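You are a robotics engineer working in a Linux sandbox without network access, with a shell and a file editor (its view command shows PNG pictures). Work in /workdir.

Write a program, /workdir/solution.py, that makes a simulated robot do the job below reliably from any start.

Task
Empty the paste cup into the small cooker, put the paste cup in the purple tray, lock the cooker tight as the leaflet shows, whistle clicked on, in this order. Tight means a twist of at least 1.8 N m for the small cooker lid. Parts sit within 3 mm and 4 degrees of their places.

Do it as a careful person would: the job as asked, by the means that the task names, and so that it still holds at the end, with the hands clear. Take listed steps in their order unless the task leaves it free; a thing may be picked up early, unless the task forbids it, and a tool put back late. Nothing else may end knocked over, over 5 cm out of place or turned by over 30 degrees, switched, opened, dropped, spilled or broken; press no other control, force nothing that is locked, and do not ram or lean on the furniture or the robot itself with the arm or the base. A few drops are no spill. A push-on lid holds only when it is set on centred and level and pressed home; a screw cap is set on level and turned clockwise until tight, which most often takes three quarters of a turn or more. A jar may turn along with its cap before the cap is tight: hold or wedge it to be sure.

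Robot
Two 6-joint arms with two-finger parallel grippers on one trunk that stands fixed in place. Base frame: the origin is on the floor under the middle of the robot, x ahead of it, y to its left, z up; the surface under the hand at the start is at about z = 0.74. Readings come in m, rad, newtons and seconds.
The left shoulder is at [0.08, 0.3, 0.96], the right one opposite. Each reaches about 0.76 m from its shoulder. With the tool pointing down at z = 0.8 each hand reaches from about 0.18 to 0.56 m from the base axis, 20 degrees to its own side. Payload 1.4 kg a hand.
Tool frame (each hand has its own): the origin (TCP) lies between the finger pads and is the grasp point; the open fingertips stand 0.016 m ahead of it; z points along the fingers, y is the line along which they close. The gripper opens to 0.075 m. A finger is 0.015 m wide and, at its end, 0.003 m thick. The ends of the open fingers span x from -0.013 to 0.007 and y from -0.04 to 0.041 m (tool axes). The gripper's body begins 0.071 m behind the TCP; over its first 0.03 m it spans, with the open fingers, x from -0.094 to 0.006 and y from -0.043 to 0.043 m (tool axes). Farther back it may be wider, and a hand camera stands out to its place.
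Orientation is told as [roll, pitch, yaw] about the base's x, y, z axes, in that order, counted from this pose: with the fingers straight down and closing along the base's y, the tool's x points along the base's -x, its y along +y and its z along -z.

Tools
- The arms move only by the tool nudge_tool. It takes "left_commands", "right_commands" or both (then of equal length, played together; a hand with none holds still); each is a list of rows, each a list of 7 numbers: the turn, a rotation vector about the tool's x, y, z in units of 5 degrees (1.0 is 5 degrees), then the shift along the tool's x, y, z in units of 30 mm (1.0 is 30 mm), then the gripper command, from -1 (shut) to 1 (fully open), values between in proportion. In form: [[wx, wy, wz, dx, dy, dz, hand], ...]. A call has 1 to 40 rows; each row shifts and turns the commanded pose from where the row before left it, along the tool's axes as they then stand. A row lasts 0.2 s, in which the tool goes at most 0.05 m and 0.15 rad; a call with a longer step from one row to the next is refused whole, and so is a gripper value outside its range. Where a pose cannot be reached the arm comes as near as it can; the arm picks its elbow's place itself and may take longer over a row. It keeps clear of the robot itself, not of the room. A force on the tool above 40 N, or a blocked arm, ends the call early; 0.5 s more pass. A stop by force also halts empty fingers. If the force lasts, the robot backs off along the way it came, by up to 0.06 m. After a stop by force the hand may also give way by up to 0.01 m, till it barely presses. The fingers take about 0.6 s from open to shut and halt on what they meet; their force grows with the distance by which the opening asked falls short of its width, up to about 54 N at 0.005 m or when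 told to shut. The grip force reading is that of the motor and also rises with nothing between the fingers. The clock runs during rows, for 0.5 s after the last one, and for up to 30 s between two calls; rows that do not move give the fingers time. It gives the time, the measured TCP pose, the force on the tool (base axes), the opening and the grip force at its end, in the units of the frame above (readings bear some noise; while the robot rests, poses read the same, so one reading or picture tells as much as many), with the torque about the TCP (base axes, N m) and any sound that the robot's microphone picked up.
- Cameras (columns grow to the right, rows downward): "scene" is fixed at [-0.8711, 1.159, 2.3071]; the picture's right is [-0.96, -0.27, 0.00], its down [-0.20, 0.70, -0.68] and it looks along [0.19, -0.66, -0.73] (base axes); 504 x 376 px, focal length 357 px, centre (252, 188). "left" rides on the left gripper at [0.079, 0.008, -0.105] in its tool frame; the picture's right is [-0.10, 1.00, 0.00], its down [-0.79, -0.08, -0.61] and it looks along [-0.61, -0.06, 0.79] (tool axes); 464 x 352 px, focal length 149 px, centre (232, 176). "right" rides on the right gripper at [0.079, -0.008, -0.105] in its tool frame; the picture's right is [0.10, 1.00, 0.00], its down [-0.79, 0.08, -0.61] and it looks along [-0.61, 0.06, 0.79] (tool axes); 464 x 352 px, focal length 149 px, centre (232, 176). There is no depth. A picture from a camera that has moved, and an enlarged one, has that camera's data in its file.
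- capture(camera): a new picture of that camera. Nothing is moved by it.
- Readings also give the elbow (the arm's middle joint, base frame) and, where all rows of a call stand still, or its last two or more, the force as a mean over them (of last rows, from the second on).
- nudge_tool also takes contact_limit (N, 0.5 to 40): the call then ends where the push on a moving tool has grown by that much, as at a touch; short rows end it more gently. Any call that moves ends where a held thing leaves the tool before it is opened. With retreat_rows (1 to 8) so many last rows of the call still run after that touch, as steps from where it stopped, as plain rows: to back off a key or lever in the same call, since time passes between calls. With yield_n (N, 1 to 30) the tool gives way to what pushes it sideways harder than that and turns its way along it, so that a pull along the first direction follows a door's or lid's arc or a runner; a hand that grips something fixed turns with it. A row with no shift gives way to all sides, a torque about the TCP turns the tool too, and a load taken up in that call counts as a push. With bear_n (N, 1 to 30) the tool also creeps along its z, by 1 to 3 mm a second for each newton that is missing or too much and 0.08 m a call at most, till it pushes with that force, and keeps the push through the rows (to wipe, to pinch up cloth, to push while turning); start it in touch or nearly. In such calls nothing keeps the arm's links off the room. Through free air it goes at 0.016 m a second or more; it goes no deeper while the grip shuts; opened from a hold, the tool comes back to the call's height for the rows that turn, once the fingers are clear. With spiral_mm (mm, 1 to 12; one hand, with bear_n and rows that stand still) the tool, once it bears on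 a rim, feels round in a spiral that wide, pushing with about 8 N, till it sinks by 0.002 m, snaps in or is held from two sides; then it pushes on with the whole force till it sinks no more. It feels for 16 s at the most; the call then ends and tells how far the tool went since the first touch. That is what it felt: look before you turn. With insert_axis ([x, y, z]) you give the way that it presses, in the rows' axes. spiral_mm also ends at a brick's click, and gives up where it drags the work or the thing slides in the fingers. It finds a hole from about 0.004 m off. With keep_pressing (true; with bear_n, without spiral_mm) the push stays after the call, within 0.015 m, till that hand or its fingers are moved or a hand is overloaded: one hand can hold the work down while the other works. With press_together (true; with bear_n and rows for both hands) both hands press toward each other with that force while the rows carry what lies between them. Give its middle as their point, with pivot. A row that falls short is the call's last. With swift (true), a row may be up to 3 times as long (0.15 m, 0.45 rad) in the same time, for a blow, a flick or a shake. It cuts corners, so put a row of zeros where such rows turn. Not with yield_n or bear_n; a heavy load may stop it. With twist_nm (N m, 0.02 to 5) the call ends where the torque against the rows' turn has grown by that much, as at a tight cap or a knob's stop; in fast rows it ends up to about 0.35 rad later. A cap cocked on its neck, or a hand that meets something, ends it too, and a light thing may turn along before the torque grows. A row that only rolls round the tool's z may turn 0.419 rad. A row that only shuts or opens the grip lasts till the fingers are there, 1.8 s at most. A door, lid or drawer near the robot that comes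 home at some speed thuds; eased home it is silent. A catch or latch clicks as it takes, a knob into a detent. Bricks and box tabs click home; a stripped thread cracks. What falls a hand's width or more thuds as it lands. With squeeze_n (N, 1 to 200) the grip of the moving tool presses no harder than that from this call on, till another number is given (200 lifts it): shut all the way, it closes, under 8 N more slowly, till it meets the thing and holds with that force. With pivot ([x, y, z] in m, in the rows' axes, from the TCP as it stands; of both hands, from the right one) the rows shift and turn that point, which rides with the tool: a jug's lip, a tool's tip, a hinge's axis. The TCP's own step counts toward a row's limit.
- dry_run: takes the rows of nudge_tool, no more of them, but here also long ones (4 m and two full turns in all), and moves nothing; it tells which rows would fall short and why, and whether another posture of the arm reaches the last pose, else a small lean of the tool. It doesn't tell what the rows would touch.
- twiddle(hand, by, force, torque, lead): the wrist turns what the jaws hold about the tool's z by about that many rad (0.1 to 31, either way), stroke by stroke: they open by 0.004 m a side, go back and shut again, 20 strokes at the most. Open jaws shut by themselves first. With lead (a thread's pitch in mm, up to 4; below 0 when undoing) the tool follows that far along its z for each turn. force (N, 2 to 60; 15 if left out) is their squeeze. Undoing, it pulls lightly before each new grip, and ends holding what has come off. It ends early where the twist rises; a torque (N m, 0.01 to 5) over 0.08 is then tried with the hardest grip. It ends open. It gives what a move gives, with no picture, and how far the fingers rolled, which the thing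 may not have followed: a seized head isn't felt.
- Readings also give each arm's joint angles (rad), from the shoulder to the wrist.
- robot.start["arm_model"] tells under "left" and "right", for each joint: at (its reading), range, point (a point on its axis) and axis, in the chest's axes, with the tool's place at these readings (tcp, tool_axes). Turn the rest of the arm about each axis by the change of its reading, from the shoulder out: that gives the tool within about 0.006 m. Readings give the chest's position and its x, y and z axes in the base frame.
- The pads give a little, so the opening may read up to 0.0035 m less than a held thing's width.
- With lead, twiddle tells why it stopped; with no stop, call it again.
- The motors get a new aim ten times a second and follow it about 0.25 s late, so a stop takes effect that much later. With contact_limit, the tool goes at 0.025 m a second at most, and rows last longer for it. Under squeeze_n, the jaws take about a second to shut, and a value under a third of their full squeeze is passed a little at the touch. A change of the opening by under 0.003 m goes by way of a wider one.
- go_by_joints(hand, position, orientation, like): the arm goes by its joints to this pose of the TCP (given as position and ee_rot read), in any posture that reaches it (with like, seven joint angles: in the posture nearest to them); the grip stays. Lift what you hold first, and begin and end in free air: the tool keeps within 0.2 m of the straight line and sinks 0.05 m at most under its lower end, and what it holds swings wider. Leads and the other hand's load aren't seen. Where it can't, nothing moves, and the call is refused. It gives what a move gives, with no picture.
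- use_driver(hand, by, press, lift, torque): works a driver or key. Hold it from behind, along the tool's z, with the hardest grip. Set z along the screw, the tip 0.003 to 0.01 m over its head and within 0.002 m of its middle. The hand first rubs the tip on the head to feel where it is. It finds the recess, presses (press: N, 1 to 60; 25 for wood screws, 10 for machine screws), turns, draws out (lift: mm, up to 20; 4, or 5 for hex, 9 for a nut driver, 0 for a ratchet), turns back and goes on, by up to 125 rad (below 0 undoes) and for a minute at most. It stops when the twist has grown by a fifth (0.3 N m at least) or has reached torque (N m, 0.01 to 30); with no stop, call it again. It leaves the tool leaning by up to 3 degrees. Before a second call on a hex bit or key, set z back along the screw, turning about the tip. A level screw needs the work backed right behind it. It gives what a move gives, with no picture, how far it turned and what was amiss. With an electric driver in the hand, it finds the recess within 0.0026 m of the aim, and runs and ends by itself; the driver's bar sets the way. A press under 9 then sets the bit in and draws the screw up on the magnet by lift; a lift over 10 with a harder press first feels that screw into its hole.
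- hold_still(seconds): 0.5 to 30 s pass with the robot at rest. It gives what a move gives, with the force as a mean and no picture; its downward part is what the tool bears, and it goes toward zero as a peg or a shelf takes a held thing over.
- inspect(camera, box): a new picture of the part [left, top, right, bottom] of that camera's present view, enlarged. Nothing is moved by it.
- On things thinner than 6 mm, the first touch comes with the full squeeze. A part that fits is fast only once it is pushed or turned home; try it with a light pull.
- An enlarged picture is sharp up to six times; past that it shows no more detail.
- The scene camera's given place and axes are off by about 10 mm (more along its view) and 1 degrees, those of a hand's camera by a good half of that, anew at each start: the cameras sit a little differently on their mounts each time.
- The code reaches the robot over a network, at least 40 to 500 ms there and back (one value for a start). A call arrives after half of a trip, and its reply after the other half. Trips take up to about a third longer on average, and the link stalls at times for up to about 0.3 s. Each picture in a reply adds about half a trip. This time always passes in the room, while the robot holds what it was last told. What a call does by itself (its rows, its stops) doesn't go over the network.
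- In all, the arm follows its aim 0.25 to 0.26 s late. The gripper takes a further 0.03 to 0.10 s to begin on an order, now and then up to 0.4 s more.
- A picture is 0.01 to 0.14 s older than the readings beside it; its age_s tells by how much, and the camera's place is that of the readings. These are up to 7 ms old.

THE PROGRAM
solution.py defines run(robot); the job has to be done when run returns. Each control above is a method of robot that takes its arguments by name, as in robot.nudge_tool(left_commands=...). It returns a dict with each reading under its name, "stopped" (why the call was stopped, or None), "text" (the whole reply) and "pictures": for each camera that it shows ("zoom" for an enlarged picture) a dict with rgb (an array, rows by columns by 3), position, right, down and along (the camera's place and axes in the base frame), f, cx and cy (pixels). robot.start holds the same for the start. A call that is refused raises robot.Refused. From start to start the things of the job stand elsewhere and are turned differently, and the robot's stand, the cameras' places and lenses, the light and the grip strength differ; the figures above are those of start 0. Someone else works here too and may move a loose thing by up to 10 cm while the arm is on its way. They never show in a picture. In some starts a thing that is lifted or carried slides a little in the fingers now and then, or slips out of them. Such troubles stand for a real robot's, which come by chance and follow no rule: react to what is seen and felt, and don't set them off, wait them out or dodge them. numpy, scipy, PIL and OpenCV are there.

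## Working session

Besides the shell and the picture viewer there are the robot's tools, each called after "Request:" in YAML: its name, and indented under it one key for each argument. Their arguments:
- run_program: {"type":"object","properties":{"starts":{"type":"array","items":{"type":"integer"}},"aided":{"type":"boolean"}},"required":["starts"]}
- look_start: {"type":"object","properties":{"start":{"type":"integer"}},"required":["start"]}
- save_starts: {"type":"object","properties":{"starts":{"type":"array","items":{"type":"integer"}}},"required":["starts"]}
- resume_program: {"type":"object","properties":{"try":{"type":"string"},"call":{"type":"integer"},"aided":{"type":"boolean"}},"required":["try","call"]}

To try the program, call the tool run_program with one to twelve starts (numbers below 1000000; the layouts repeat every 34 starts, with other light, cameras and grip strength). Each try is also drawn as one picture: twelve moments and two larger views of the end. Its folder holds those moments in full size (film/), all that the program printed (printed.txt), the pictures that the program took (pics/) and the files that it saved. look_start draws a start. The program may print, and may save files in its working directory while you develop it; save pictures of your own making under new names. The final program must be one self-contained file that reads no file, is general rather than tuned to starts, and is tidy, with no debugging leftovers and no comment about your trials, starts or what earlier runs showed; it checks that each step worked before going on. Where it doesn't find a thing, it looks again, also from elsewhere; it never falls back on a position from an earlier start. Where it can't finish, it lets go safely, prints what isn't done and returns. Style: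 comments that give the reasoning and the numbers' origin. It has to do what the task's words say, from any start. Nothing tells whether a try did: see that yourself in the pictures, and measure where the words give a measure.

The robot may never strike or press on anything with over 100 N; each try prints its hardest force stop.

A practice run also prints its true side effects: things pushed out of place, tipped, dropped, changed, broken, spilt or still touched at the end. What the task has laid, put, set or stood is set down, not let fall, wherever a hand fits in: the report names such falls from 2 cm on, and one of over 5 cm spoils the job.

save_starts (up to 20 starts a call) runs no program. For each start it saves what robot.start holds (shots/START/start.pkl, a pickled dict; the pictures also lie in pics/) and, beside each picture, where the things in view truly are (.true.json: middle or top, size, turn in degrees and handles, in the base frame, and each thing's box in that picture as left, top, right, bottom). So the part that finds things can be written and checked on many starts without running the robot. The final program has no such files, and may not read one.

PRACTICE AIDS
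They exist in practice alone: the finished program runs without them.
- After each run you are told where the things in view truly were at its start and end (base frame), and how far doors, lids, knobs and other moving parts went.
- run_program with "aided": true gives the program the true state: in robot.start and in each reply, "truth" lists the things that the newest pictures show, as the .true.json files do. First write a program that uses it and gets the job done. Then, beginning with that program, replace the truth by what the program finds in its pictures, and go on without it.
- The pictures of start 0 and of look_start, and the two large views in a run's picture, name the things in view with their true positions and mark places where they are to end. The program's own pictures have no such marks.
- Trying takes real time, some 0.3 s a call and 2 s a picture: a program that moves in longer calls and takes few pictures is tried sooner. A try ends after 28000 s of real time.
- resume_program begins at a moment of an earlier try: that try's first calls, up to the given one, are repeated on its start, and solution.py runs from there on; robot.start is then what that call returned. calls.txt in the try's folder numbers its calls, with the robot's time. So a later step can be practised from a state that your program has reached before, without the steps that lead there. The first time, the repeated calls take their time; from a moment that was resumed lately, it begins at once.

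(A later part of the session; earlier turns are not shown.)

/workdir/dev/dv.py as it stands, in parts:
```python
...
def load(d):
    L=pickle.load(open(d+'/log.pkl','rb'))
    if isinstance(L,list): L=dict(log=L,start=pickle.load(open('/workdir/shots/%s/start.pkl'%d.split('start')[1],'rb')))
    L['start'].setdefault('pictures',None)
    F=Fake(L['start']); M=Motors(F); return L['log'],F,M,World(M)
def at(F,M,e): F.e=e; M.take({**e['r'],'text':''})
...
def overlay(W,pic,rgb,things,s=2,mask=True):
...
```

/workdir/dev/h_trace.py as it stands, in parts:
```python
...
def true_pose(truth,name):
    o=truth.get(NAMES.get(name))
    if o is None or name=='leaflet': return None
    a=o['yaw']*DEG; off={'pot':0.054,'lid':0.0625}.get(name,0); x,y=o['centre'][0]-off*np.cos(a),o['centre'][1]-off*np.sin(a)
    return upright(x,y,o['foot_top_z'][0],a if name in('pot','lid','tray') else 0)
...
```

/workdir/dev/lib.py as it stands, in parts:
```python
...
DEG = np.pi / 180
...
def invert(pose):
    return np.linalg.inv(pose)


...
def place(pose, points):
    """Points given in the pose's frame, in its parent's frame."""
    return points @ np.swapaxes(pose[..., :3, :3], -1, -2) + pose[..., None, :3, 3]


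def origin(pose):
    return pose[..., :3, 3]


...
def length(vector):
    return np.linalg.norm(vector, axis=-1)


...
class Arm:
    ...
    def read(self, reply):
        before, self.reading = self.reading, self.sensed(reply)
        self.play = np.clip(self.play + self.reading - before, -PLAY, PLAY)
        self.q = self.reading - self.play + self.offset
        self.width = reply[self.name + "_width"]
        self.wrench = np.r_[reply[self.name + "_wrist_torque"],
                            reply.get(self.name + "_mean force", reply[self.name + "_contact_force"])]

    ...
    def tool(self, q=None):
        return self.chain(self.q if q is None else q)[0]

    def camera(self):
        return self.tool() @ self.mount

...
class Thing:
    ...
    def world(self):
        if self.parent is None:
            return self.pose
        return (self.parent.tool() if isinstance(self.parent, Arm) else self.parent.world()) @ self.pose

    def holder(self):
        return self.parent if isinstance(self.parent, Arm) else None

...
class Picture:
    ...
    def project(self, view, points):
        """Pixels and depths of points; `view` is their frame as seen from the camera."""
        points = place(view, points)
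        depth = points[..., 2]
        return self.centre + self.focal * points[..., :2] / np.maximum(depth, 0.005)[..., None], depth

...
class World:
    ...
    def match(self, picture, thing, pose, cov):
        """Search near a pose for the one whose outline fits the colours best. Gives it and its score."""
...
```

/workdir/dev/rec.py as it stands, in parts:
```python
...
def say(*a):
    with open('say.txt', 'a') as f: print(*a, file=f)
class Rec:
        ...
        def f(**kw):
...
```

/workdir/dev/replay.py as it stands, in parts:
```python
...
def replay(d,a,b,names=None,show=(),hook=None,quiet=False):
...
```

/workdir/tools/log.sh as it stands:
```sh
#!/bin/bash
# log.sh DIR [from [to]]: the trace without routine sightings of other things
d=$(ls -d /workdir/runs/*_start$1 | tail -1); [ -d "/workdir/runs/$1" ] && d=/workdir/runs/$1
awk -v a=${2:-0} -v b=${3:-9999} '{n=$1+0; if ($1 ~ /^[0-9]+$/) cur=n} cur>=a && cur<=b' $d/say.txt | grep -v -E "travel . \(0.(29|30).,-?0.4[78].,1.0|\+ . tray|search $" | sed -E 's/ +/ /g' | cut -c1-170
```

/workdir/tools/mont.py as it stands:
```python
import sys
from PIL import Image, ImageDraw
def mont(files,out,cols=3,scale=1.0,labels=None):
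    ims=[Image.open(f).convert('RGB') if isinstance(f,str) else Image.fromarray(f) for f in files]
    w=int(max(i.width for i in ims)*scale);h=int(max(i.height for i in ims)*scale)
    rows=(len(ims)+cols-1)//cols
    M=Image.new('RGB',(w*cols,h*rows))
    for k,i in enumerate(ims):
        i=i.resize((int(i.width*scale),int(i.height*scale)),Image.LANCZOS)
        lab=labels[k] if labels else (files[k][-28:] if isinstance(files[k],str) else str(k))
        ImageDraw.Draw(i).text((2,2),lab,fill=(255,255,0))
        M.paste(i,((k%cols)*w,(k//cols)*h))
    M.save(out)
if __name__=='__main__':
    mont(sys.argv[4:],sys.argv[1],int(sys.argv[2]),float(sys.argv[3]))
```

```bash
cd /workdir && tools/log.sh 029_start9 157 262 2>/dev/null | grep -v -E "\+ . (cup|pot)|look_at|adjust" | cut -c1-150 | head -120
```

```text
157 346.8 + r lid s0.9 at(0.5493,-0.1871,0.8363)y141.8 l0.2 err(4.7,9.2,-0.7)y0.8 0.93/0.72 0.61/0.44 !5
157 346.8 + r whistle s0.9 at(0.5015,0.3035,0.7440) l0.1 err(-1.5,6.5,0.0) 0.93/0.61 !4
157 346.8 click_whistle
157 346.8 pick left whistle 
158 355.2 travel l (0.502,0.303,0.873) t40 miss(0.0,0.3,-0.4,0.1,-0.2,-0.4)
159 355.2 MISS l lid s0.6 at(0.5479,-0.1870,0.8372)y141.9 l0.2 err(3.3,9.3,0.2)y0.9 0.78/0.28 0.68/0.09 !20
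159 355.2 + l whistle s0.9 at(0.4998,0.2989,0.7443) l0.2 err(-3.2,1.9,0.3) 0.82/0.78 !2
160 359.2 straight l to(0.500,0.299,0.805) miss(-2.3,-1.4,-0.9) rot(-0.1,0.1,-0.1)
161 359.2 + l whistle s0.9 at(0.4999,0.2988,0.7441) l0.4 err(-3.1,1.8,0.1) 0.94/0.79 !1
162 361.5 straight l to(0.500,0.299,0.764) miss(1.4,0.5,0.5) rot(-0.0,-0.0,-0.1)
162 361.5 settled (-0.2,0.6,0.2)
163 362.9 jaws l 0 -> 25.8
164 365.5 straight l to(0.501,0.299,0.825) miss(-3.0,-0.5,-3.0) rot(0.8,-0.0,-0.9)
164 365.5 set_down whistle 
164 365.5 carry whistle 
165 365.5 + l whistle s0.5 at(0.4981,0.2972,0.7997) l0.8 err(-3.9,1.2,-3.3) 0.97/0.67 !3
166 372.6 travel l (0.450,0.048,0.811) t39 miss(-0.3,-0.1,-0.0,0.4,0.2,0.2)
167 375.2 travel r (0.459,-0.101,0.953) t25 miss(0.2,-0.5,0.1,0.3,-0.0,0.2)
168 375.2 + r lid s0.9 at(0.5469,-0.1886,0.8371)y141.6 l0.2 err(2.3,7.7,0.1)y0.6 0.77/0.61 0.33/0.69 !3
168 375.2 lower whistle goal: right
169 375.2 + l whistle s0.5 at(0.4511,0.0478,0.7898) l0.6 err(-3.9,3.8,-2.2) 1.00/0.64 !1
170 378.5 straight l to(0.456,0.046,0.773) miss(-1.9,-0.9,-1.8) rot(0.3,0.5,0.1)
171 380.3 sink 14.3 z0.7380 F(-2.2,0.3,2.0) lead(-0.0,1.7,0.0,0.0,0.0,0.0) 
172 381.9 lean -0.3 z0.7380 F(-2.0,1.7,2.3) 
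172 381.9 release whistle 
173 383.3 jaws l 55 -> 54.7 z0.7376
174 385.7 straight l to(0.450,0.048,0.839) miss(-0.0,0.5,0.9) rot(0.0,-0.2,0.0)
176 393.2 travel l (0.427,0.023,0.884) t5 miss(0.0,-0.3,0.5,-0.4,-0.3,-0.5)
177 393.2 + l lid s0.5 at(0.5468,-0.1886,0.8371)y141.6 l0.3 err(2.2,7.8,0.1)y0.6 0.84/0.59 0.80/0.63 !1
177 393.2 + l whistle s1.0 at(0.4530,0.0492,0.7400) l0.0 err(-2.0,6.2,-0.0) 0.93/0.61 !1
177 393.2 pick right whistle 
179 404.2 travel r (0.455,0.048,0.870) t39 miss(-0.3,0.3,-0.5,0.4,0.2,-0.3)
180 404.2 + r whistle s0.9 at(0.4530,0.0485,0.7400) l0.1 err(-2.0,5.5,-0.0) 0.91/0.85 !0
181 407.5 straight r to(0.453,0.048,0.801) miss(0.7,-2.1,0.2) rot(0.0,0.2,0.2)
182 407.5 + r whistle s0.9 at(0.4530,0.0484,0.7399) l0.2 err(-2.0,5.4,-0.1) 0.98/0.85 !0
183 409.9 straight r to(0.453,0.048,0.760) miss(-0.3,-0.1,-0.7) rot(0.2,0.0,0.1)
183 409.9 settled (-0.3,0.0,-0.3)
184 411.3 jaws r 0 -> 26.5
185 413.9 straight r to(0.453,0.048,0.819) miss(-0.7,-1.2,-6.4) rot(0.2,0.8,-0.2)
185 413.9 carry whistle 
186 413.9 + r whistle s0.5 at(0.4514,0.0461,0.7896) l3.2 err(-2.6,4.1,-3.4) 0.71/0.85 !1
187 422.6 travel r (0.547,-0.189,0.958) t42 miss(-0.1,-0.3,-0.2,0.0,0.1,-0.2)
188 427.2 travel l (0.428,-0.029,1.060) t44 miss(-0.3,0.1,0.7,-0.5,0.0,-0.2)
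189 427.2 + l lid s0.8 at(0.5457,-0.1901,0.8374)y141.4 l0.2 err(1.1,6.2,0.4)y0.4 0.83/0.61 0.57/0.55 !3
189 427.2 lower whistle goal:lid left
190 427.2 + r whistle s0.5 at(0.5460,-0.1901,0.9351) l0.6 err(-2.0,4.9,-2.9) 0.66/0.82 !0
191 430.7 straight r to(0.547,-0.189,0.921) miss(-0.0,-0.5,-1.4) rot(-0.3,0.3,0.0)
191 430.7 settled (0.0,-0.4,-0.2)
192 430.7 + l lid s0.8 at(0.5460,-0.1902,0.8374)y141.4 l0.2 err(1.4,6.2,0.4)y0.4 0.59/0.63 0.07/0.53 !1
192 430.7 MISS l whistle s0.1 at(0.5469,-0.1899,0.8965) l1.3 err(-1.1,5.1,-2.5) 
193 430.7 + r lid s0.4 at(0.5462,-0.1902,0.8373)y141.3 l0.2 err(1.6,6.2,0.3)y0.3 0.64/0.46 !2
193 430.7 + r whistle s0.5 at(0.5451,-0.1900,0.8967) l3.6 err(-3.9,5.0,-2.3) 0.57/0.70 !1
194 434.2 straight r to(0.547,-0.189,0.921) miss(-0.6,-1.1,-3.7) rot(0.2,0.5,0.1)
195 435.2 settled (0.5,0.2,-0.5)
196 435.2 + l lid s0.7 at(0.5461,-0.1903,0.8373)y141.3 l0.1 err(1.5,6.0,0.3)y0.3 0.67/0.66 0.12/0.51 !2
196 435.2 MISS l whistle s0.1 at(0.5475,-0.1898,0.8946) l1.4 err(-0.5,5.2,-0.4) 
197 435.2 + r lid s0.4 at(0.5467,-0.1905,0.8372)y141.4 l0.2 err(2.1,5.8,0.2)y0.4 0.78/0.45 !5
197 435.2 + r whistle s0.6 at(0.5472,-0.1891,0.8940) l1.2 err(-0.8,5.9,-1.0) 0.61/0.76 !4
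198 438.7 sink 17.3 whistle rel(-1.2,1.3,46.3) l0.6 F(-4.3,-1.6,2.6) lead(0.0,2.0,-0.1,0.1,-0.2,0.1) 
199 440.3 straight r to(0.545,-0.189,0.919) miss(0.7,0.3,-0.1) rot(-0.0,-0.3,0.1)
199 440.3 lower whistle goal:lid left
200 440.3 + r whistle s0.6 at(0.5464,-0.1890,0.8954) l1.4 err(-1.6,6.0,-1.6) 0.69/0.70 !1
201 442.3 straight r to(0.550,-0.189,0.921) miss(0.0,-0.1,3.3) rot(0.1,-0.2,0.2)
201 442.3 settled (-0.5,-0.3,0.5)
202 442.3 + l lid s0.8 at(0.5466,-0.1906,0.8372)y141.3 l0.2 err(2.0,5.7,0.2)y0.3 0.61/0.65 0.07/0.51 !2
202 442.3 MISS l whistle s0.1 at(0.5511,-0.1896,0.9011) l1.8 err(-1.9,6.4,-1.9) 
203 442.3 + r lid s0.4 at(0.5467,-0.1903,0.8372)y141.3 l0.2 err(2.2,6.0,0.2)y0.3 0.73/0.40 !1
203 442.3 + r whistle s0.6 at(0.5575,-0.1863,0.9008) l9.1 err(4.5,9.7,-2.2) 0.66/0.72 !4
204 446.9 straight r to(0.539,-0.191,0.920) miss(-1.1,-0.3,-2.3) rot(-0.2,0.5,-0.1)
206 448.9 settled (0.5,0.5,-0.1)
207 448.9 + l lid s0.7 at(0.5467,-0.1905,0.8372)y141.4 l0.2 err(2.1,5.8,0.2)y0.4 0.77/0.62 0.12/0.53 !0
207 448.9 MISS l whistle s0.0 at(0.5514,-0.1890,0.8971) l1.8 err(8.4,8.0,1.1) 
208 448.9 + r lid s0.4 at(0.5472,-0.1905,0.8372)y141.5 l0.2 err(2.6,5.8,0.2)y0.5 0.44/0.51 !1
208 448.9 + r whistle s0.6 at(0.5546,-0.1888,0.8986) l7.3 err(11.6,8.2,2.6) 0.87/0.87 !3
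209 452.3 straight r to(0.538,-0.192,0.920) miss(-0.5,0.1,2.1) rot(-0.0,-0.3,-0.1)
209 452.3 settled (-0.9,0.0,0.3)
210 452.3 + l lid s0.7 at(0.5474,-0.1904,0.8372)y141.4 l0.2 err(2.8,5.9,0.2)y0.4 0.71/0.67 0.15/0.49 !4
210 452.3 MISS l whistle s0.0 at(0.5511,-0.1893,0.8999) l2.0 err(10.1,8.7,-0.1) 
211 452.3 + r lid s0.5 at(0.5469,-0.1904,0.8372)y141.2 l0.2 err(2.3,6.0,0.2)y0.2 0.62/0.45 !2
211 452.3 + r whistle s0.7 at(0.5502,-0.1899,0.9005) l1.8 err(9.2,8.1,0.5) 0.90/0.82 !1
213 455.6 settled (1.0,-0.0,0.6)
214 455.6 + l lid s0.7 at(0.5470,-0.1902,0.8372)y141.2 l0.2 err(2.4,6.2,0.2)y0.2 0.82/0.64 0.12/0.51 !0
214 455.6 MISS l whistle s0.0 at(0.5525,-0.1892,0.9017) l2.2 err(9.5,8.8,0.7) 
215 455.6 + r lid s0.4 at(0.5470,-0.1901,0.8372)y141.3 l0.2 err(2.5,6.2,0.2)y0.3 0.53/0.43 !0
215 455.6 + r whistle s0.6 at(0.5519,-0.1895,0.9019) l2.3 err(8.9,8.5,0.9) 0.86/0.80 !1
216 459.2 sink 25.2 whistle rel(2.8,0.1,43.5) l0.9 F(-2.6,-0.1,1.0) lead(0.0,1.6,-0.0,0.3,-0.0,-0.1) 
217 460.9 lean -1.0 whistle rel(3.1,0.3,39.8) l1.0 F(0.3,-0.3,0.2) 
218 462.4 lean -3.0 whistle rel(2.7,0.4,37.8) l1.0 F(0.7,0.8,1.5) 
219 464.0 lean -5.0 whistle rel(2.3,0.4,34.6) l1.3 F(1.2,0.7,3.3) 
220 465.6 lean -8.0 whistle rel(2.4,0.4,32.7) l1.4 F(1.8,-0.8,6.1) 
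221 467.4 straight r to(0.539,-0.192,0.904) miss(0.7,0.2,-2.4) rot(-0.0,-0.0,-0.1)
221 467.4 lower whistle goal:lid left
222 467.4 + r whistle s0.7 at(0.5497,-0.1898,0.8796) l1.5 err(7.7,7.2,0.6) 0.88/0.66 !1
223 469.4 straight r to(0.535,-0.193,0.919) miss(1.7,1.2,2.5) rot(0.1,-0.2,-0.0)
227 473.4 settled (1.3,0.6,0.4)
228 473.4 + l lid s0.7 at(0.5471,-0.1901,0.8372)y141.3 l0.2 err(2.5,6.3,0.2)y0.3 0.65/0.62 0.12/0.55 !2
228 473.4 MISS l whistle s0.0 at(0.5469,-0.1897,0.9001) l2.2 err(7.9,9.3,1.1) 
229 473.4 + r lid s0.5 at(0.5469,-0.1900,0.8372)y141.2 l0.2 err(2.4,6.3,0.2)y0.2 0.61/0.47 0.75/0.63 !1
229 473.4 + r whistle s0.6 at(0.5468,-0.1902,0.8997) l2.6 err(7.8,8.8,0.7) 0.82/0.82 !0
231 476.8 settled (-0.5,0.0,0.1)
232 476.8 + l lid s0.7 at(0.5471,-0.1900,0.8372)y141.4 l0.2 err(2.5,6.3,0.2)y0.4 0.60/0.62 0.15/0.48 !3
232 476.8 MISS l whistle s0.0 at(0.5452,-0.1901,0.8986) l2.2 err(8.2,8.9,0.6) 
233 476.8 + r lid s0.5 at(0.5471,-0.1899,0.8372)y141.2 l0.2 err(2.5,6.4,0.2)y0.2 0.60/0.50 0.83/0.64 !1
233 476.8 + r whistle s0.6 at(0.5448,-0.1904,0.8984) l2.1 err(7.8,8.6,0.4) 0.89/0.80 !0
234 480.4 sink 21.7 whistle rel(-4.2,-1.0,45.2) l0.4 F(-2.6,-0.1,1.1) lead(0.0,1.9,-0.1,0.2,-0.0,-0.0) 
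235 482.1 lean -1.0 whistle rel(-4.4,-1.1,44.6) l0.4 F(-2.9,0.0,4.2) 
236 483.6 lean -3.0 whistle rel(-4.5,-1.1,43.5) l0.3 F(-3.4,0.6,5.0) 
237 485.2 lean -5.0 whistle rel(-4.6,-1.0,43.0) l0.3 F(-3.0,-1.1,6.6) 
238 486.8 lean -8.0 whistle rel(-5.1,-1.1,42.0) l0.3 F(-1.1,-0.5,9.8) 
239 488.6 straight r to(0.533,-0.193,0.913) miss(-0.8,-0.3,-0.6) rot(-0.0,-0.2,-0.2)
239 488.6 lower whistle goal:lid left
240 488.6 + r whistle s0.7 at(0.5409,-0.1914,0.8908) l0.5 err(6.9,8.6,-0.2) 0.75/0.86 !4
241 490.7 straight r to(0.545,-0.190,0.920) miss(1.2,1.1,1.7) rot(-0.2,-0.3,-0.1)
245 494.7 settled (1.2,-0.5,0.1)
246 494.7 + l lid s0.7 at(0.5471,-0.1897,0.8372)y141.3 l0.2 err(2.6,6.6,0.2)y0.3 0.63/0.62 0.12/0.59 !2
246 494.7 MISS l whistle s0.0 at(0.5554,-0.1887,0.8982) l1.5 err(7.4,8.3,0.2) 
247 494.7 + r lid s0.4 at(0.5471,-0.1899,0.8372)y141.4 l0.2 err(2.5,6.5,0.2)y0.4 0.62/0.42 !1
247 494.7 + r whistle s0.6 at(0.5551,-0.1879,0.8988) l2.0 err(7.1,9.1,0.8) 0.75/0.77 !1
248 498.2 sink 22.0 whistle rel(6.5,1.5,48.1) l0.5 F(-4.2,-2.1,3.3) lead(0.0,2.2,0.0,0.0,0.0,0.1) 
249 499.8 straight r to(0.545,-0.190,0.919) miss(0.4,0.2,-2.0) rot(-0.1,0.1,-0.0)
```

```bash
cd /workdir && cd runs/029_start9 && python3 ../../tools/mont.py ../../tmp/m.png 3 0.6 v186.jpg v192.jpg v193.jpg v197.jpg v203.jpg v208.jpg
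```

```text
(no output)
```

View /workdir/tmp/m.png

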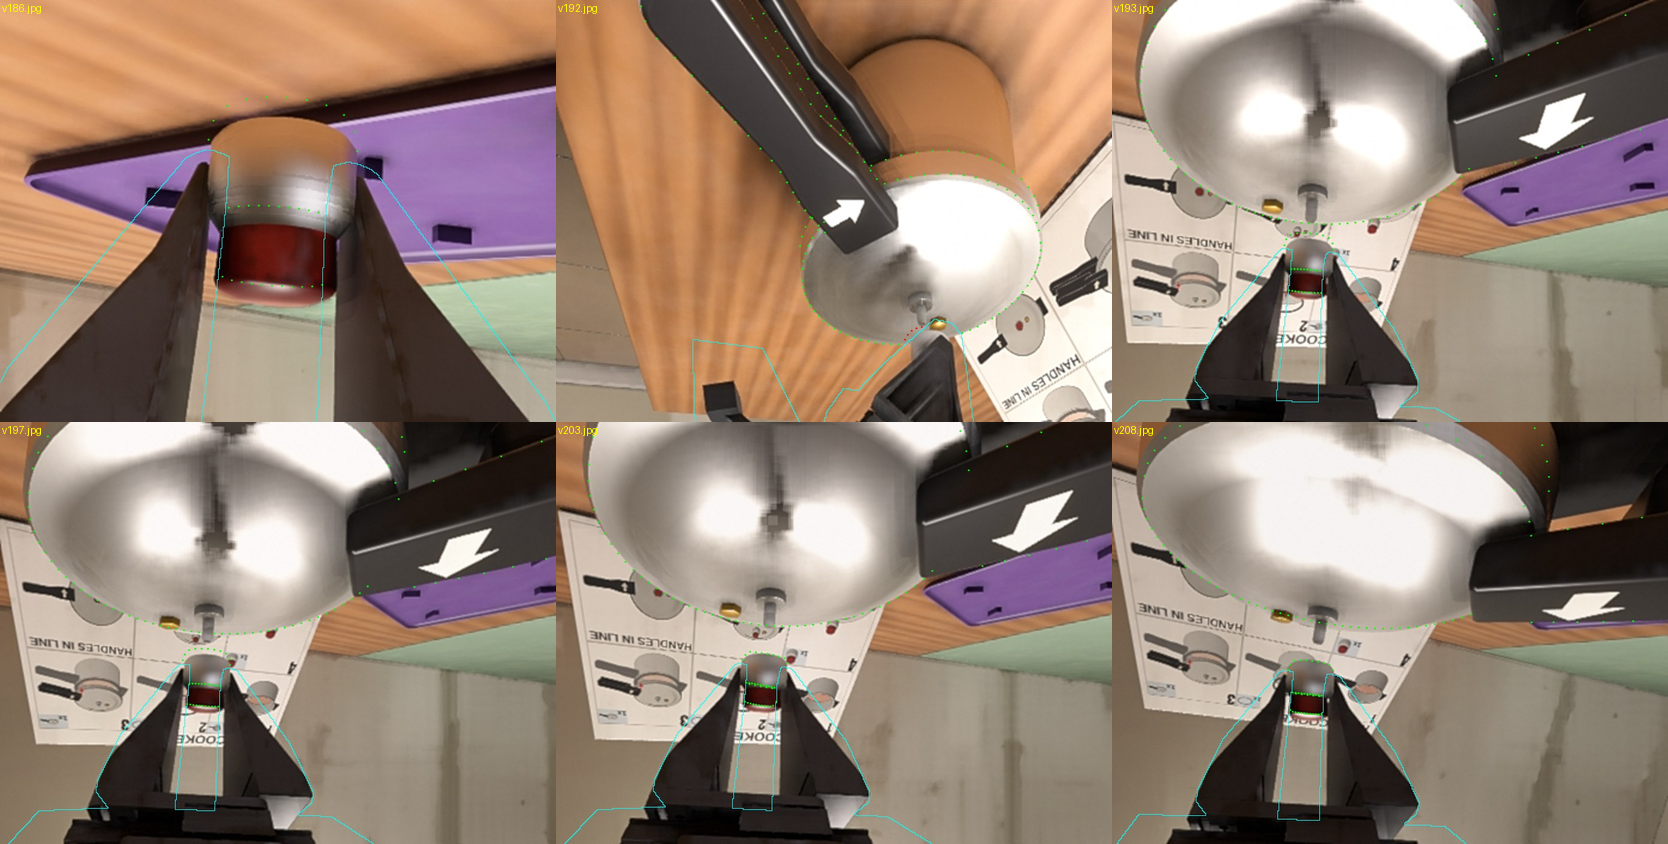

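```bash
cd /workdir && for s in "0 122 169" "9 107 157" ; do set -- $s; echo "== $1"; tools/log.sh 029_start$1 $2 $3 2>/dev/null | grep -v -E "\+ . (cup|whistle)|look_at|adjust|settled|travel" | cut -c1-140; done
```

```text
== 0
122 265.1 release lid pot
123 266.6 jaws r 70 -> 69.1 lid rel(-2.5,-3.6,96.4) l0.6 y27.3
124 269.1 straight r to(0.450,-0.183,0.947) miss(-4.8,-2.3,0.3) rot(0.3,0.7,-0.2)
125 269.1 + l lid s0.9 at(0.5579,-0.1880,0.8372)y177.3 l0.0 err(2.5,-1.8,-0.8)y0.3 0.85/0.72 0.94/0.74 !0
125 269.1 + l pot s0.4 at(0.5584,-0.1850,0.7397)y148.9 l0.2 err(3.6,1.6,-0.3)y0.9 0.50/0.46 0.98/1.09 !12
125 269.1 tighten
125 269.1 SEATED True lid (-1.1,3.1) up -0.4 tilt 0.3 yaw 27.6
133 286.1 push l tip(195,-17,72) tw-0.42 F(1,2,-1) r tip(164,105,122) tw-0.11 F(-1,0,-0)
134 287.6 push l tip(195,-16,72) tw-0.36 F(-0,3,-1) r tip(166,104,123) tw-0.00 F(-1,-0,-1)
135 289.1 push l tip(194,-16,73) tw-0.55 F(-1,4,-2) r tip(166,104,124) tw0.25 F(-2,-1,-1)
136 290.6 push l tip(194,-13,73) tw-0.63 F(-0,4,-1) r tip(167,103,125) tw0.39 F(-1,-2,-1)
137 292.1 push l tip(194,-9,74) tw-0.92 F(2,5,-1) r tip(171,97,127) tw0.68 F(-1,-3,-1)
138 293.6 push l tip(194,-7,75) tw-1.08 F(2,5,-2) r tip(178,83,134) tw0.87 F(-1,-4,0)
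140 298.5 straight l to(0.426,-0.043,0.897) miss(3.4,-0.6,-5.1) rot(0.1,0.2,0.5)
141 300.9 straight r to(0.367,-0.126,0.943) miss(1.3,0.5,3.9) rot(0.3,-0.6,-0.6)
143 304.4 + r lid s0.9 at(0.5500,-0.1936,0.8374)y150.0 l0.4 err(2.4,3.6,-0.6)y1.0 0.90/0.48 0.76/0.66 !6
143 304.4 TROUBLE the lid is not tight
143 304.4 recover 
147 316.9 + r pot s0.1 at(0.5492,-0.1940,0.7397)y138.1 l0.3 err(1.7,1.9,-0.3)y1.1 0.88/0.17 !29
147 316.9 + r lid s0.9 at(0.5503,-0.1945,0.8375)y149.6 l0.7 err(2.8,2.7,-0.5)y0.6 0.87/0.45 0.76/0.69 !2
147 316.9 tighten
147 316.9 SEATED True lid (-1.3,1.2) up -0.2 tilt 0.6 yaw 11.4
153 335.1 push l tip(200,-18,71) tw-0.48 F(1,2,-1) r tip(187,55,118) tw0.06 F(0,-0,-1)
154 336.5 push l tip(200,-17,71) tw-0.55 F(1,3,-2) r tip(187,55,119) tw0.05 F(0,-0,-2)
155 338.0 push l tip(200,-16,71) tw-0.68 F(1,4,-2) r tip(187,54,119) tw0.32 F(-1,-2,-2)
156 339.5 push l tip(200,-16,72) tw-0.87 F(1,5,-3) r tip(187,54,119) tw0.64 F(-2,-3,-2)
157 341.0 push l tip(200,-15,72) tw-1.17 F(3,6,-2) r tip(188,54,119) tw1.01 F(-3,-4,-2)
158 342.5 push l tip(200,-10,72) tw-1.17 F(2,6,-3) r tip(187,54,119) tw1.23 F(-4,-5,-3)
159 344.0 push l tip(199,-7,71) tw-1.33 F(3,6,-3) r tip(188,53,120) tw1.73 F(-4,-7,-2)
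160 345.5 push l tip(199,-4,72) tw-1.24 F(3,6,-3) r tip(188,49,122) tw1.87 F(-5,-8,-3)
161 347.0 push l tip(198,-2,75) tw-1.36 F(3,7,-3) r tip(189,41,124) tw2.01 F(-5,-8,-3)
162 348.4 push l tip(198,3,75) tw-1.94 F(6,8,-3) r tip(191,28,127) tw2.48 F(-7,-10,-3)
163 349.9 push l tip(201,-4,74) tw-3.03 F(9,13,-4) r tip(196,16,124) tw3.99 F(-14,-15,1)
165 354.7 straight l to(0.433,-0.029,0.894) miss(-0.7,1.0,-3.6) rot(0.3,-0.0,-0.7)
166 357.2 straight r to(0.383,-0.090,0.936) miss(0.9,0.5,1.6) rot(0.1,-0.4,-0.2)
169 366.4 + r lid s0.9 at(0.5472,-0.1946,0.8376)y137.8 l0.6 err(3.5,2.0,0.6)y0.8 0.83/0.52 0.73/0.45 !1
169 366.4 click_whistle
169 366.4 pick right whistle 
== 9
107 247.2 release lid pot
108 248.6 jaws r 70 -> 69.6 lid rel(-4.7,-3.5,93.7) l1.5 y27.7
109 251.0 straight r to(0.449,-0.180,0.946) miss(-5.1,-1.5,-0.4) rot(0.3,0.8,-0.3)
110 251.0 + l lid s0.9 at(0.5574,-0.1846,0.8374)y178.3 l0.2 err(1.0,1.6,-0.6)y0.3 0.92/0.73 0.92/0.75 !0
110 251.0 + l pot s0.4 at(0.5568,-0.1821,0.7399)y149.7 l0.6 err(1.0,2.9,-0.1)y-0.3 0.46/0.44 1.00/0.97 !1
110 251.0 tighten
110 251.0 SEATED True lid (-1.0,1.2) up -0.4 tilt 0.6 yaw 28.3
120 268.8 push l tip(198,-15,76) tw-0.34 F(1,1,-0) r tip(164,106,121) tw0.06 F(-1,-0,-0)
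121 270.2 push l tip(198,-15,76) tw-0.32 F(-1,3,-1) r tip(165,106,121) tw0.08 F(-1,-1,-1)
122 271.6 push l tip(198,-14,76) tw-0.50 F(-1,4,-1) r tip(166,105,123) tw0.13 F(-1,-1,-1)
123 273.0 push l tip(198,-14,76) tw-0.65 F(-0,4,-1) r tip(169,102,124) tw0.34 F(-1,-2,-2)
124 274.4 push l tip(198,-10,77) tw-0.70 F(-0,5,-1) r tip(172,97,125) tw0.60 F(-1,-3,-2)
125 275.8 push l tip(198,-6,78) tw-1.02 F(2,5,-2) r tip(178,84,131) tw0.82 F(-1,-4,-0)
126 277.2 push l tip(198,-5,79) tw-1.32 F(3,6,-2) r tip(188,63,138) tw1.23 F(-3,-5,0)
128 281.8 straight l to(0.414,-0.044,0.903) miss(-1.5,2.9,-1.2) rot(0.5,0.0,-0.8)
129 284.2 straight r to(0.365,-0.127,0.945) miss(-0.8,0.1,2.2) rot(0.1,-0.3,-0.3)
131 287.5 + r lid s0.9 at(0.5516,-0.1906,0.8371)y152.8 l0.4 err(1.4,3.8,0.1)y0.8 0.93/0.61 0.76/0.73 !4
131 287.5 TROUBLE the lid is not tight
131 287.5 recover 
135 299.4 + r pot s0.1 at(0.5547,-0.1829,0.7397)y142.8 l0.7 err(4.8,11.0,-0.3)y1.8 0.73/0.19 !10
135 299.4 + r lid s0.8 at(0.5504,-0.1873,0.8375)y152.2 l0.0 err(0.2,7.0,0.5)y0.2 0.86/0.60 0.75/0.88 !3
135 299.4 tighten
135 299.4 SEATED True lid (-0.2,3.3) up -0.3 tilt 0.8 yaw 9.4
141 316.9 push l tip(195,-18,77) tw-0.53 F(2,2,-0) r tip(190,48,119) tw0.14 F(-1,-1,-1)
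142 318.2 push l tip(195,-17,77) tw-0.83 F(4,2,-0) r tip(190,47,120) tw0.10 F(0,-1,-2)
143 319.6 push l tip(195,-17,76) tw-1.03 F(4,4,-0) r tip(190,47,120) tw0.32 F(-0,-2,-2)
144 321.1 push l tip(195,-17,76) tw-1.23 F(4,5,-1) r tip(190,47,120) tw0.68 F(-2,-3,-2)
145 322.5 push l tip(195,-16,76) tw-1.81 F(6,6,1) r tip(190,47,120) tw1.12 F(-2,-5,-2)
146 323.9 push l tip(195,-15,76) tw-1.89 F(6,7,0) r tip(190,47,120) tw1.23 F(-3,-5,-2)
147 325.3 push l tip(195,-11,76) tw-1.76 F(6,7,-0) r tip(190,47,120) tw1.52 F(-4,-7,-4)
148 326.7 push l tip(196,-7,76) tw-1.73 F(6,6,-2) r tip(191,45,121) tw1.84 F(-4,-8,-4)
149 328.1 push l tip(196,-3,76) tw-1.65 F(5,7,-2) r tip(192,39,121) tw2.03 F(-5,-9,-4)
150 329.5 push l tip(196,3,78) tw-2.21 F(8,8,-2) r tip(193,28,124) tw2.41 F(-7,-10,-3)
151 330.9 push l tip(200,-2,78) tw-2.95 F(7,13,-2) r tip(196,17,122) tw4.05 F(-14,-16,2)
153 335.5 straight l to(0.424,-0.033,0.902) miss(0.3,0.8,-2.5) rot(0.3,0.1,-0.3)
154 337.9 straight r to(0.376,-0.095,0.935) miss(0.3,0.2,1.8) rot(0.1,-0.3,-0.4)
157 346.8 + r lid s0.9 at(0.5493,-0.1871,0.8363)y141.8 l0.2 err(4.7,9.2,-0.7)y0.8 0.93/0.72 0.61/0.44 !5
157 346.8 click_whistle
157 346.8 pick left whistle 
```

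```bash
cd /workdir && cat dev/dv.py; cat > tmp/f2.py <<'E'
# true whistle offset from the lid axis at the end of each sink/lean: truth at the last picture + kinematics since
import sys,re,pickle,glob,numpy as np
for d in sorted(glob.glob('/workdir/runs/02[89]_start*')):
    T=open(d+'/say.txt').read().splitlines(); ew=el=None; row=None; out=[]
    L=pickle.load(open(d+'/log.pkl','rb')); pics={e['n']:e for e in L['log']}; tilt=None
    for l in T:
        m=re.match(r' *(\d+) +[\d.]+ +(\+|MISS) . (whistle|lid) s\S+ at\S+ l(\S+) err\(([^)]*)\)',l)
        if m:
            v=np.array(eval(m[5]))
            if m[3]=='lid': el=v
            else: ew=v; tilt=pics[int(m[1])]['truth']['red-topped whistle'].get('tilt'); bl=m[4]
        m=re.match(r' *(\d+) +[\d.]+ +(sink|lean) (\S+) whistle rel\(([^)]*)\) l(\S+) F\(([^)]*)\)(.*)',l)
        if m and ew is not None and el is not None:
            r=np.array(eval(m[4]))-(ew-el); F=eval(m[6])
            if m[2]=='sink': out.append('%s off(%.1f,%.1f)=%.1f tilt %s/%s z'%(m[1],r[0],r[1],np.hypot(*r[:2]),tilt,bl))
            out[-1]+=' %.0f/%.0fN'%(r[2],F[2])+('*' if 'snap' in m[7] else '')
    print(d[-12:]); print('\n'.join(out))
E
python3 tmp/f2.py
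```

```text
"offline helpers"
import sys,pickle,time; sys.path[:0]=['/workdir/dev','/workdir/tools']
from lib import *
import lib
from mont import mont
np.set_printoptions(precision=4,suppress=True,linewidth=200)
wrap=lambda a:(a+np.pi)%(2*np.pi)-np.pi
NAMES={'tray':'purple tray','lid':'small cooker lid','pot':'small cooker','cup':'paste cup','gasket':'gasket','whistle':'red-topped whistle','leaflet':'leaflet'}
def true_pose(truth,name):
    o=truth.get(NAMES[name])
    if o is None: return None
    a=o['yaw']*DEG; off={'pot':0.054,'lid':0.0625}.get(name,0); x,y=o['centre'][0]-off*np.cos(a),o['centre'][1]-off*np.sin(a)
    if name=='leaflet': return upright(x-0.0965,y,.74,0)
    return upright(x,y,o['foot_top_z'][0],a if name in('pot','lid','tray') else 0)
class Fake:
    def __init__(s,start): s.start=start; s.e=None
    def capture(s,**k): return {'pictures':{'x':s.e['cam']}}
    inspect=capture
def load(d):
    L=pickle.load(open(d+'/log.pkl','rb'))
    if isinstance(L,list): L=dict(log=L,start=pickle.load(open('/workdir/shots/%s/start.pkl'%d.split('start')[1],'rb')))
    L['start'].setdefault('pictures',None)
    F=Fake(L['start']); M=Motors(F); return L['log'],F,M,World(M)
def at(F,M,e): F.e=e; M.take({**e['r'],'text':''})
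def dots(im,px,col,s,r=1.0):
    for u,v in px:
        if abs(u)<3000 and abs(v)<3000: cv2.circle(im,(int(round((u*s-.5)*16)),int(round((v*s-.5)*16))),int(r*16),col,-1,cv2.LINE_AA,4)
def overlay(W,pic,rgb,things,s=2,mask=True):
    im=cv2.resize(rgb,None,fx=s,fy=s,interpolation=cv2.INTER_CUBIC)
    if mask:
        m=cv2.resize(pic.free,None,fx=s,fy=s,interpolation=cv2.INTER_NEAREST); im[cv2.morphologyEx(m,cv2.MORPH_GRADIENT,np.ones((2,2)))>0]=(0,255,255)
    for t in things:
        if t.pose is None or not t.edges: continue
        rows,_=W.visible(pic,t,t.world())
        if len(rows): dots(im,pic.project(invert(pic.arm.camera())@t.world(),rows[:,:3])[0],(0,255,0),s)
    return im
def err(t,truth):
    T=true_pose(truth,t.name)
    if t.pose is None or T is None: return '-'
    P=t.world(); d=(origin(P)-origin(T))*1e3; a=wrap(heading(P)-heading(T))/DEG
    if t.name=='tray': a=(a+90)%180-90
    return '%s(%.1f,%.1f,%.1f%s)'%(t.name[:3],*d,',%.1f'%a if t.turns else '')Traceback (most recent call last):
  File "/workdir/tmp/f2.py", line 4, in <module>
    T=open(d+'/say.txt').read().splitlines(); ew=el=None; row=None; out=[]
      ~~~~^^^^^^^^^^^^^^
FileNotFoundError: [Errno 2] No such file or directory: '/workdir/runs/028_start0/say.txt'
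```

```bash
cd /workdir && ls runs | tail -22 | tr '\n' ' '; sed -i "s#for d in sorted(glob.glob('/workdir/runs/02\[89\]_start\*')):#for d in sorted(x[:-8] for x in glob.glob('/workdir/runs/02[6789]_start*/say.txt')):#" tmp/f2.py; python3 tmp/f2.py
```

```text
022_start4 023_start0 024_start0 025_start0 025_start5 026_start0 026_start2 026_start4 026_start5 027_start0 028_start0 028_start3 028_start5 028_start6 029_start0 029_start1 029_start14 029_start22 029_start3 029_start5 029_start6 029_start9 s/026_start0
150 off(-6.8,-0.3)=6.8 tilt 4/1.2 z 48/3N 47/6N 47/8N 46/10N 46/11N
179 off(-5.0,-1.3)=5.2 tilt 2/2.7 z 49/4N 48/6N 47/10N 47/11N 46/13N
201 off(-3.8,-1.1)=4.0 tilt 3/2.1 z 49/5N 48/7N 48/8N 47/10N 47/14N
220 off(-2.6,-1.0)=2.8 tilt 3/2.2 z 49/4N 48/7N 48/10N 35/7N*
s/026_start2

s/026_start4

s/026_start5
209 off(-5.0,3.5)=6.1 tilt 0/0.6 z 48/2N 47/5N 46/7N 46/10N 45/10N
s/029_start0
212 off(-8.4,-3.8)=9.2 tilt 15/3.3 z 44/1N 43/4N 43/5N 42/7N 41/10N
223 off(-5.3,-2.0)=5.7 tilt 14/2.4 z 43/0N 42/2N 38/2N 35/3N 30/6N
236 off(-10.3,-2.1)=10.5 tilt 13/2.1 z 44/2N 43/4N 42/6N 42/7N 41/10N
275 off(-2.7,-3.5)=4.4 tilt 16/3.9 z 42/1N 38/2N 36/1N 33/3N 32/5N
288 off(-2.6,-3.5)=4.4 tilt 15/3.1 z 42/1N 38/1N 35/2N 33/4N 32/6N
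299 off(-6.7,-6.8)=9.5 tilt 16/3.5 z 43/2N
305 off(2.0,-2.7)=3.4 tilt 15/3.4 z 46/3N
311 off(-10.8,-6.6)=12.7 tilt 15/2.6 z 43/2N
337 off(-5.5,-4.8)=7.3 tilt 15/2.0 z 44/4N
344 off(-4.0,-3.0)=5.0 tilt 15/2.3 z 43/2N 40/2N 36/2N 34/2N 32/5N
355 off(-8.7,-5.0)=10.0 tilt 15/2.6 z 43/3N
366 off(0.9,-3.9)=4.0 tilt 14/1.5 z 47/3N
383 off(-11.9,-4.0)=12.6 tilt 15/3.0 z 43/2N
398 off(-4.5,-3.3)=5.6 tilt 14/1.8 z 42/1N 41/2N 37/1N 35/2N 32/4N
410 off(-1.5,-3.8)=4.1 tilt 14/2.6 z 45/2N
416 off(-5.9,-3.7)=7.0 tilt 14/1.5 z 44/2N
426 off(2.9,-3.8)=4.8 tilt 14/2.0 z 46/3N
436 off(-9.6,-4.8)=10.7 tilt 14/2.0 z 44/2N
s/029_start1
427 off(-2.8,1.2)=3.0 tilt 3/1.4 z 47/1N
435 off(0.1,0.2)=0.2 tilt 4/1.8 z 46/1N
445 off(-3.7,2.9)=4.7 tilt 4/1.9 z 48/2N
454 off(3.6,-4.3)=5.6 tilt 4/1.8 z 50/4N
460 off(-6.7,5.0)=8.4 tilt 3/1.2 z 49/1N
479 off(-1.7,1.0)=2.0 tilt 4/2.1 z 41/-1N 36/1N 35/2N*
/029_start14

/029_start22

s/029_start3

s/029_start5
171 off(-10.1,-4.9)=11.2 tilt 17/1.8 z 43/1N 42/3N 41/5N 41/6N 40/10N
182 off(-7.0,-4.0)=8.1 tilt 19/2.4 z 41/0N 40/3N 39/5N 37/6N 32/4N
197 off(-13.0,-3.8)=13.5 tilt 19/2.6 z 42/1N 41/3N 40/4N 39/6N 38/9N
207 off(-2.5,-1.5)=2.9 tilt 20/2.9 z 44/3N 35/0N 35/2N 32/2N 31/6N
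221 off(-16.5,-6.2)=17.6 tilt 19/2.4 z 40/0N 40/3N 39/6N 38/7N 37/10N
240 off(-9.8,-2.8)=10.2 tilt 19/2.3 z 41/2N 41/3N 40/5N 39/7N 38/9N
251 off(-6.6,-1.6)=6.8 tilt 19/2.0 z 41/1N 40/2N 37/3N 36/2N 33/5N
265 off(-11.5,-3.5)=12.0 tilt 20/2.8 z 41/1N 40/3N 40/4N 39/7N 37/9N
279 off(-4.7,-1.7)=5.0 tilt 19/1.8 z 40/-1N 39/2N 37/2N 34/3N 32/4N
290 off(-15.9,-5.7)=16.9 tilt 19/2.3 z 41/1N 40/3N 39/4N 39/7N 37/10N
310 off(-8.3,-3.6)=9.0 tilt 20/2.6 z 41/2N 41/3N 39/5N 39/6N 38/9N
320 off(-6.3,-2.4)=6.7 tilt 19/1.7 z 41/0N 40/3N 38/2N 35/4N 32/4N
330 off(-12.0,-3.7)=12.6 tilt 20/2.1 z 41/2N 39/3N 38/5N 38/7N 37/9N
342 off(-2.7,-1.8)=3.2 tilt 19/1.6 z 42/2N 36/1N 35/2N 32/3N 32/4N
352 off(-15.9,-5.8)=16.9 tilt 20/1.8 z 40/3N 39/3N 38/4N 38/7N 36/10N
s/029_start6
217 off(-1.6,-0.1)=1.6 tilt 4/2.7 z 44/-0N
227 off(1.6,-1.5)=2.2 tilt 3/1.7 z 47/2N
235 off(-1.7,2.0)=2.6 tilt 3/1.6 z 45/0N 44/1N 37/2N 34/3N 32/5N*
s/029_start9
198 off(1.7,1.2)=2.1 tilt 9/1.2 z 48/3N
216 off(-3.6,-2.2)=4.2 tilt 14/2.3 z 43/1N 39/0N 37/2N 34/3N 32/6N
234 off(-9.5,-3.2)=10.0 tilt 14/2.1 z 45/1N 44/4N 43/5N 43/7N 42/10N
248 off(1.9,-1.1)=2.2 tilt 13/2.0 z 48/3N
255 off(-10.4,-2.2)=10.6 tilt 14/2.1 z 44/2N 43/4N 43/6N 42/7N 41/8N
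278 off(-4.8,-1.1)=4.9 tilt 14/2.2 z 43/0N 40/2N 37/3N 36/2N 31/5N
292 off(-0.6,-0.5)=0.8 tilt 13/2.0 z 47/4N
300 off(-5.8,-2.9)=6.5 tilt 14/2.4 z 46/2N
306 off(3.5,-0.9)=3.6 tilt 13/2.5 z 48/2N
313 off(-11.0,-4.4)=11.8 tilt 13/2.5 z 44/1N 44/3N 43/5N 42/8N 42/11N
334 off(4.0,-0.9)=4.1 tilt 3/1.6 z 49/3N
344 off(5.2,-0.8)=5.3 tilt 3/1.4 z 48/2N
350 off(0.2,-2.0)=2.0 tilt 3/1.9 z 43/-1N 40/0N 36/2N 35/4N*
```

```bash
cd /workdir && cat > tmp/f3.py <<'E'
import sys; sys.path[:0]=['/workdir/dev']
from dv import *
for d,a,b in (('029_start0',169,215),('029_start5',120,175),('029_start9',177,216),('029_start1',401,430),('029_start6',187,220)):
    log,F,M,W=load('/workdir/runs/'+d); out=[]
    for e in log:
        if a<=e['n']<=b and 'red-topped whistle' in e['fresh']:
            at(F,M,e); o=e['truth']['red-topped whistle']; c=np.array(o['centre'])
            arm=min(M.arms,key=lambda x:length(origin(x.tool())-c)); T=arm.tool(); p=place(invert(T),c[None])[0]*1e3
            out.append('%d:%s/t%.0f w%.1f(%.0f,%.0f,%.0f)'%(e['n'],o['tilt'],np.arccos(-T[2,2])/DEG,arm.width*1e3,*p))
    print(d,' '.join(out))
E
python3 tmp/f3.py
```

```text
029_start0 169:0/t23 w0.0(211,-307,268) 171:0/t41 w55.3(81,-6,91) 173:0/t41 w55.3(35,-2,38) 177:1/t40 w26.7(7,-2,5) 180:2/t42 w26.7(3,0,3) 181:2/t42 w26.7(3,0,3) 184:4/t44 w26.7(3,0,3) 185:4/t44 w26.7(3,0,3) 190:9/t50 w26.7(3,1,3) 191:9/t50 w26.7(4,-0,3) 194:9/t49 w26.7(3,0,2) 195:9/t49 w26.7(3,0,2) 201:2/t42 w26.5(3,0,3) 202:2/t42 w26.5(3,-1,3) 206:14/t54 w26.5(3,-0,3) 207:14/t54 w26.5(3,-0,3) 210:15/t55 w26.5(3,0,3) 211:15/t55 w26.5(3,0,2)
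029_start5 122:0/t48 w55.1(91,-11,78) 124:0/t49 w55.1(40,-2,30) 128:1/t48 w27.2(5,-0,2) 132:2/t46 w27.2(2,-1,3) 133:3/t46 w27.2(3,-1,3) 136:9/t39 w27.2(4,0,3) 137:9/t39 w27.2(4,0,3) 145:0/t7 w55.0(47,-3,112) 148:0/t45 w54.5(101,-14,85) 150:0/t45 w54.5(56,-13,37) 154:2/t43 w25.5(26,-13,9) 157:13/t57 w25.5(21,-3,11) 158:13/t57 w25.5(21,-3,11) 163:16/t60 w25.5(21,-4,10) 164:16/t60 w25.5(21,-4,10) 166:17/t61 w25.5(21,-4,10) 167:17/t61 w25.5(20,-5,11) 169:17/t61 w25.5(22,-5,10) 170:17/t61 w25.5(22,-5,10)
029_start9 177:0/t6 w54.7(49,9,129) 180:0/t41 w54.6(84,-5,90) 182:0/t42 w54.6(38,-6,39) 186:1/t41 w26.5(10,-5,7) 189:3/t44 w26.5(6,-1,7) 190:3/t44 w26.5(6,-1,7) 192:5/t46 w26.5(7,-1,7) 193:5/t46 w26.5(6,-1,7) 196:9/t51 w26.5(9,-1,7) 197:9/t51 w26.5(9,-1,7) 200:9/t50 w26.5(9,-1,8) 202:9/t51 w26.5(8,-2,8) 203:9/t51 w26.5(8,-2,8) 207:19/t60 w26.5(9,-1,8) 208:19/t60 w26.5(9,-1,8) 210:14/t55 w26.5(8,-1,8) 211:14/t55 w26.5(8,-1,8) 214:14/t56 w26.5(8,-1,7) 215:14/t56 w26.5(8,-1,7)
029_start1 403:0/t40 w55.2(80,-12,88) 405:0/t42 w55.2(44,-7,37) 410:1/t40 w25.5(7,-4,6) 414:1/t40 w25.5(12,3,6) 415:1/t40 w25.5(12,3,6) 420:4/t43 w25.5(11,5,5) 421:4/t43 w25.5(11,5,5) 425:3/t43 w25.5(12,5,5) 426:3/t43 w25.5(12,5,5) 429:2/t42 w25.5(12,5,6)
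029_start6 187:0/t23 w0.0(13,-301,336) 189:0/t42 w55.0(79,5,93) 191:0/t41 w55.0(30,2,40) 195:1/t41 w26.3(4,1,10) 199:1/t44 w26.2(14,6,7) 200:1/t44 w26.2(13,6,6) 203:2/t45 w26.2(13,7,7) 204:2/t45 w26.2(13,7,7) 209:4/t47 w26.2(14,6,7) 210:4/t47 w26.2(14,6,7) 215:4/t47 w26.2(15,6,6) 216:4/t47 w26.2(15,6,6) 219:2/t45 w26.2(15,7,7)
```

```bash
cd /workdir && cat > tmp/f4.py <<'E'
import sys; sys.path[:0]=['/workdir/dev']
from replay import *
import replay as RP
ims=[]
def skip(W,e,t):
    if t is W.whistle and t.holder() and t.holder().name==e['h']:
        if len(ims)<N:
            im=overlay(W,e['pic'],e['cam']['rgb'],[W.whistle]); c=e['pic'].project(invert(e['pic'].arm.camera())@t.world(),np.array([[0,0,.015]]))[0][0]*2
            x,y=c.astype(int); ims.append(np.ascontiguousarray(im[max(y-230,0):y+230,max(x-200,0):x+200]))
            T=true_pose(e['truth'],'whistle'); print(e['n'],np.round((origin(t.world())-origin(T))*1e3,1),np.round(origin(invert(t.pose))*1e3,1))
        return True
RP.SKIP=skip; N=0
for d,a,b,n in (('029_start9',157,186,2),('029_start0',169,177,1),('029_start5',120,128,1),('029_start1',401,410,1),('029_start6',187,195,1)):
    N+=n; replay('/workdir/runs/'+d,a,b,['x'],quiet=True)
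mont(ims,'/workdir/tmp/m.png',3,1.2)
E
python3 tmp/f4.py
```

```text
165 [-4.3  2.2 -1.9] [-0.   0.3 20.5]
169 [-4.9  4.3 -0.8] [-0.   0.3 20.5]
177 [1.7 0.7 1.5] [-0.9 -1.1 18.5]
128 [-1.2  3.8  0.7] [-0.5  0.4 18.8]
410 [2.8 0.5 1.1] [-0.2 -0.1 20. ]
195 [0.3 1.2 0.8] [-0.3 -0.8 20.1]
```

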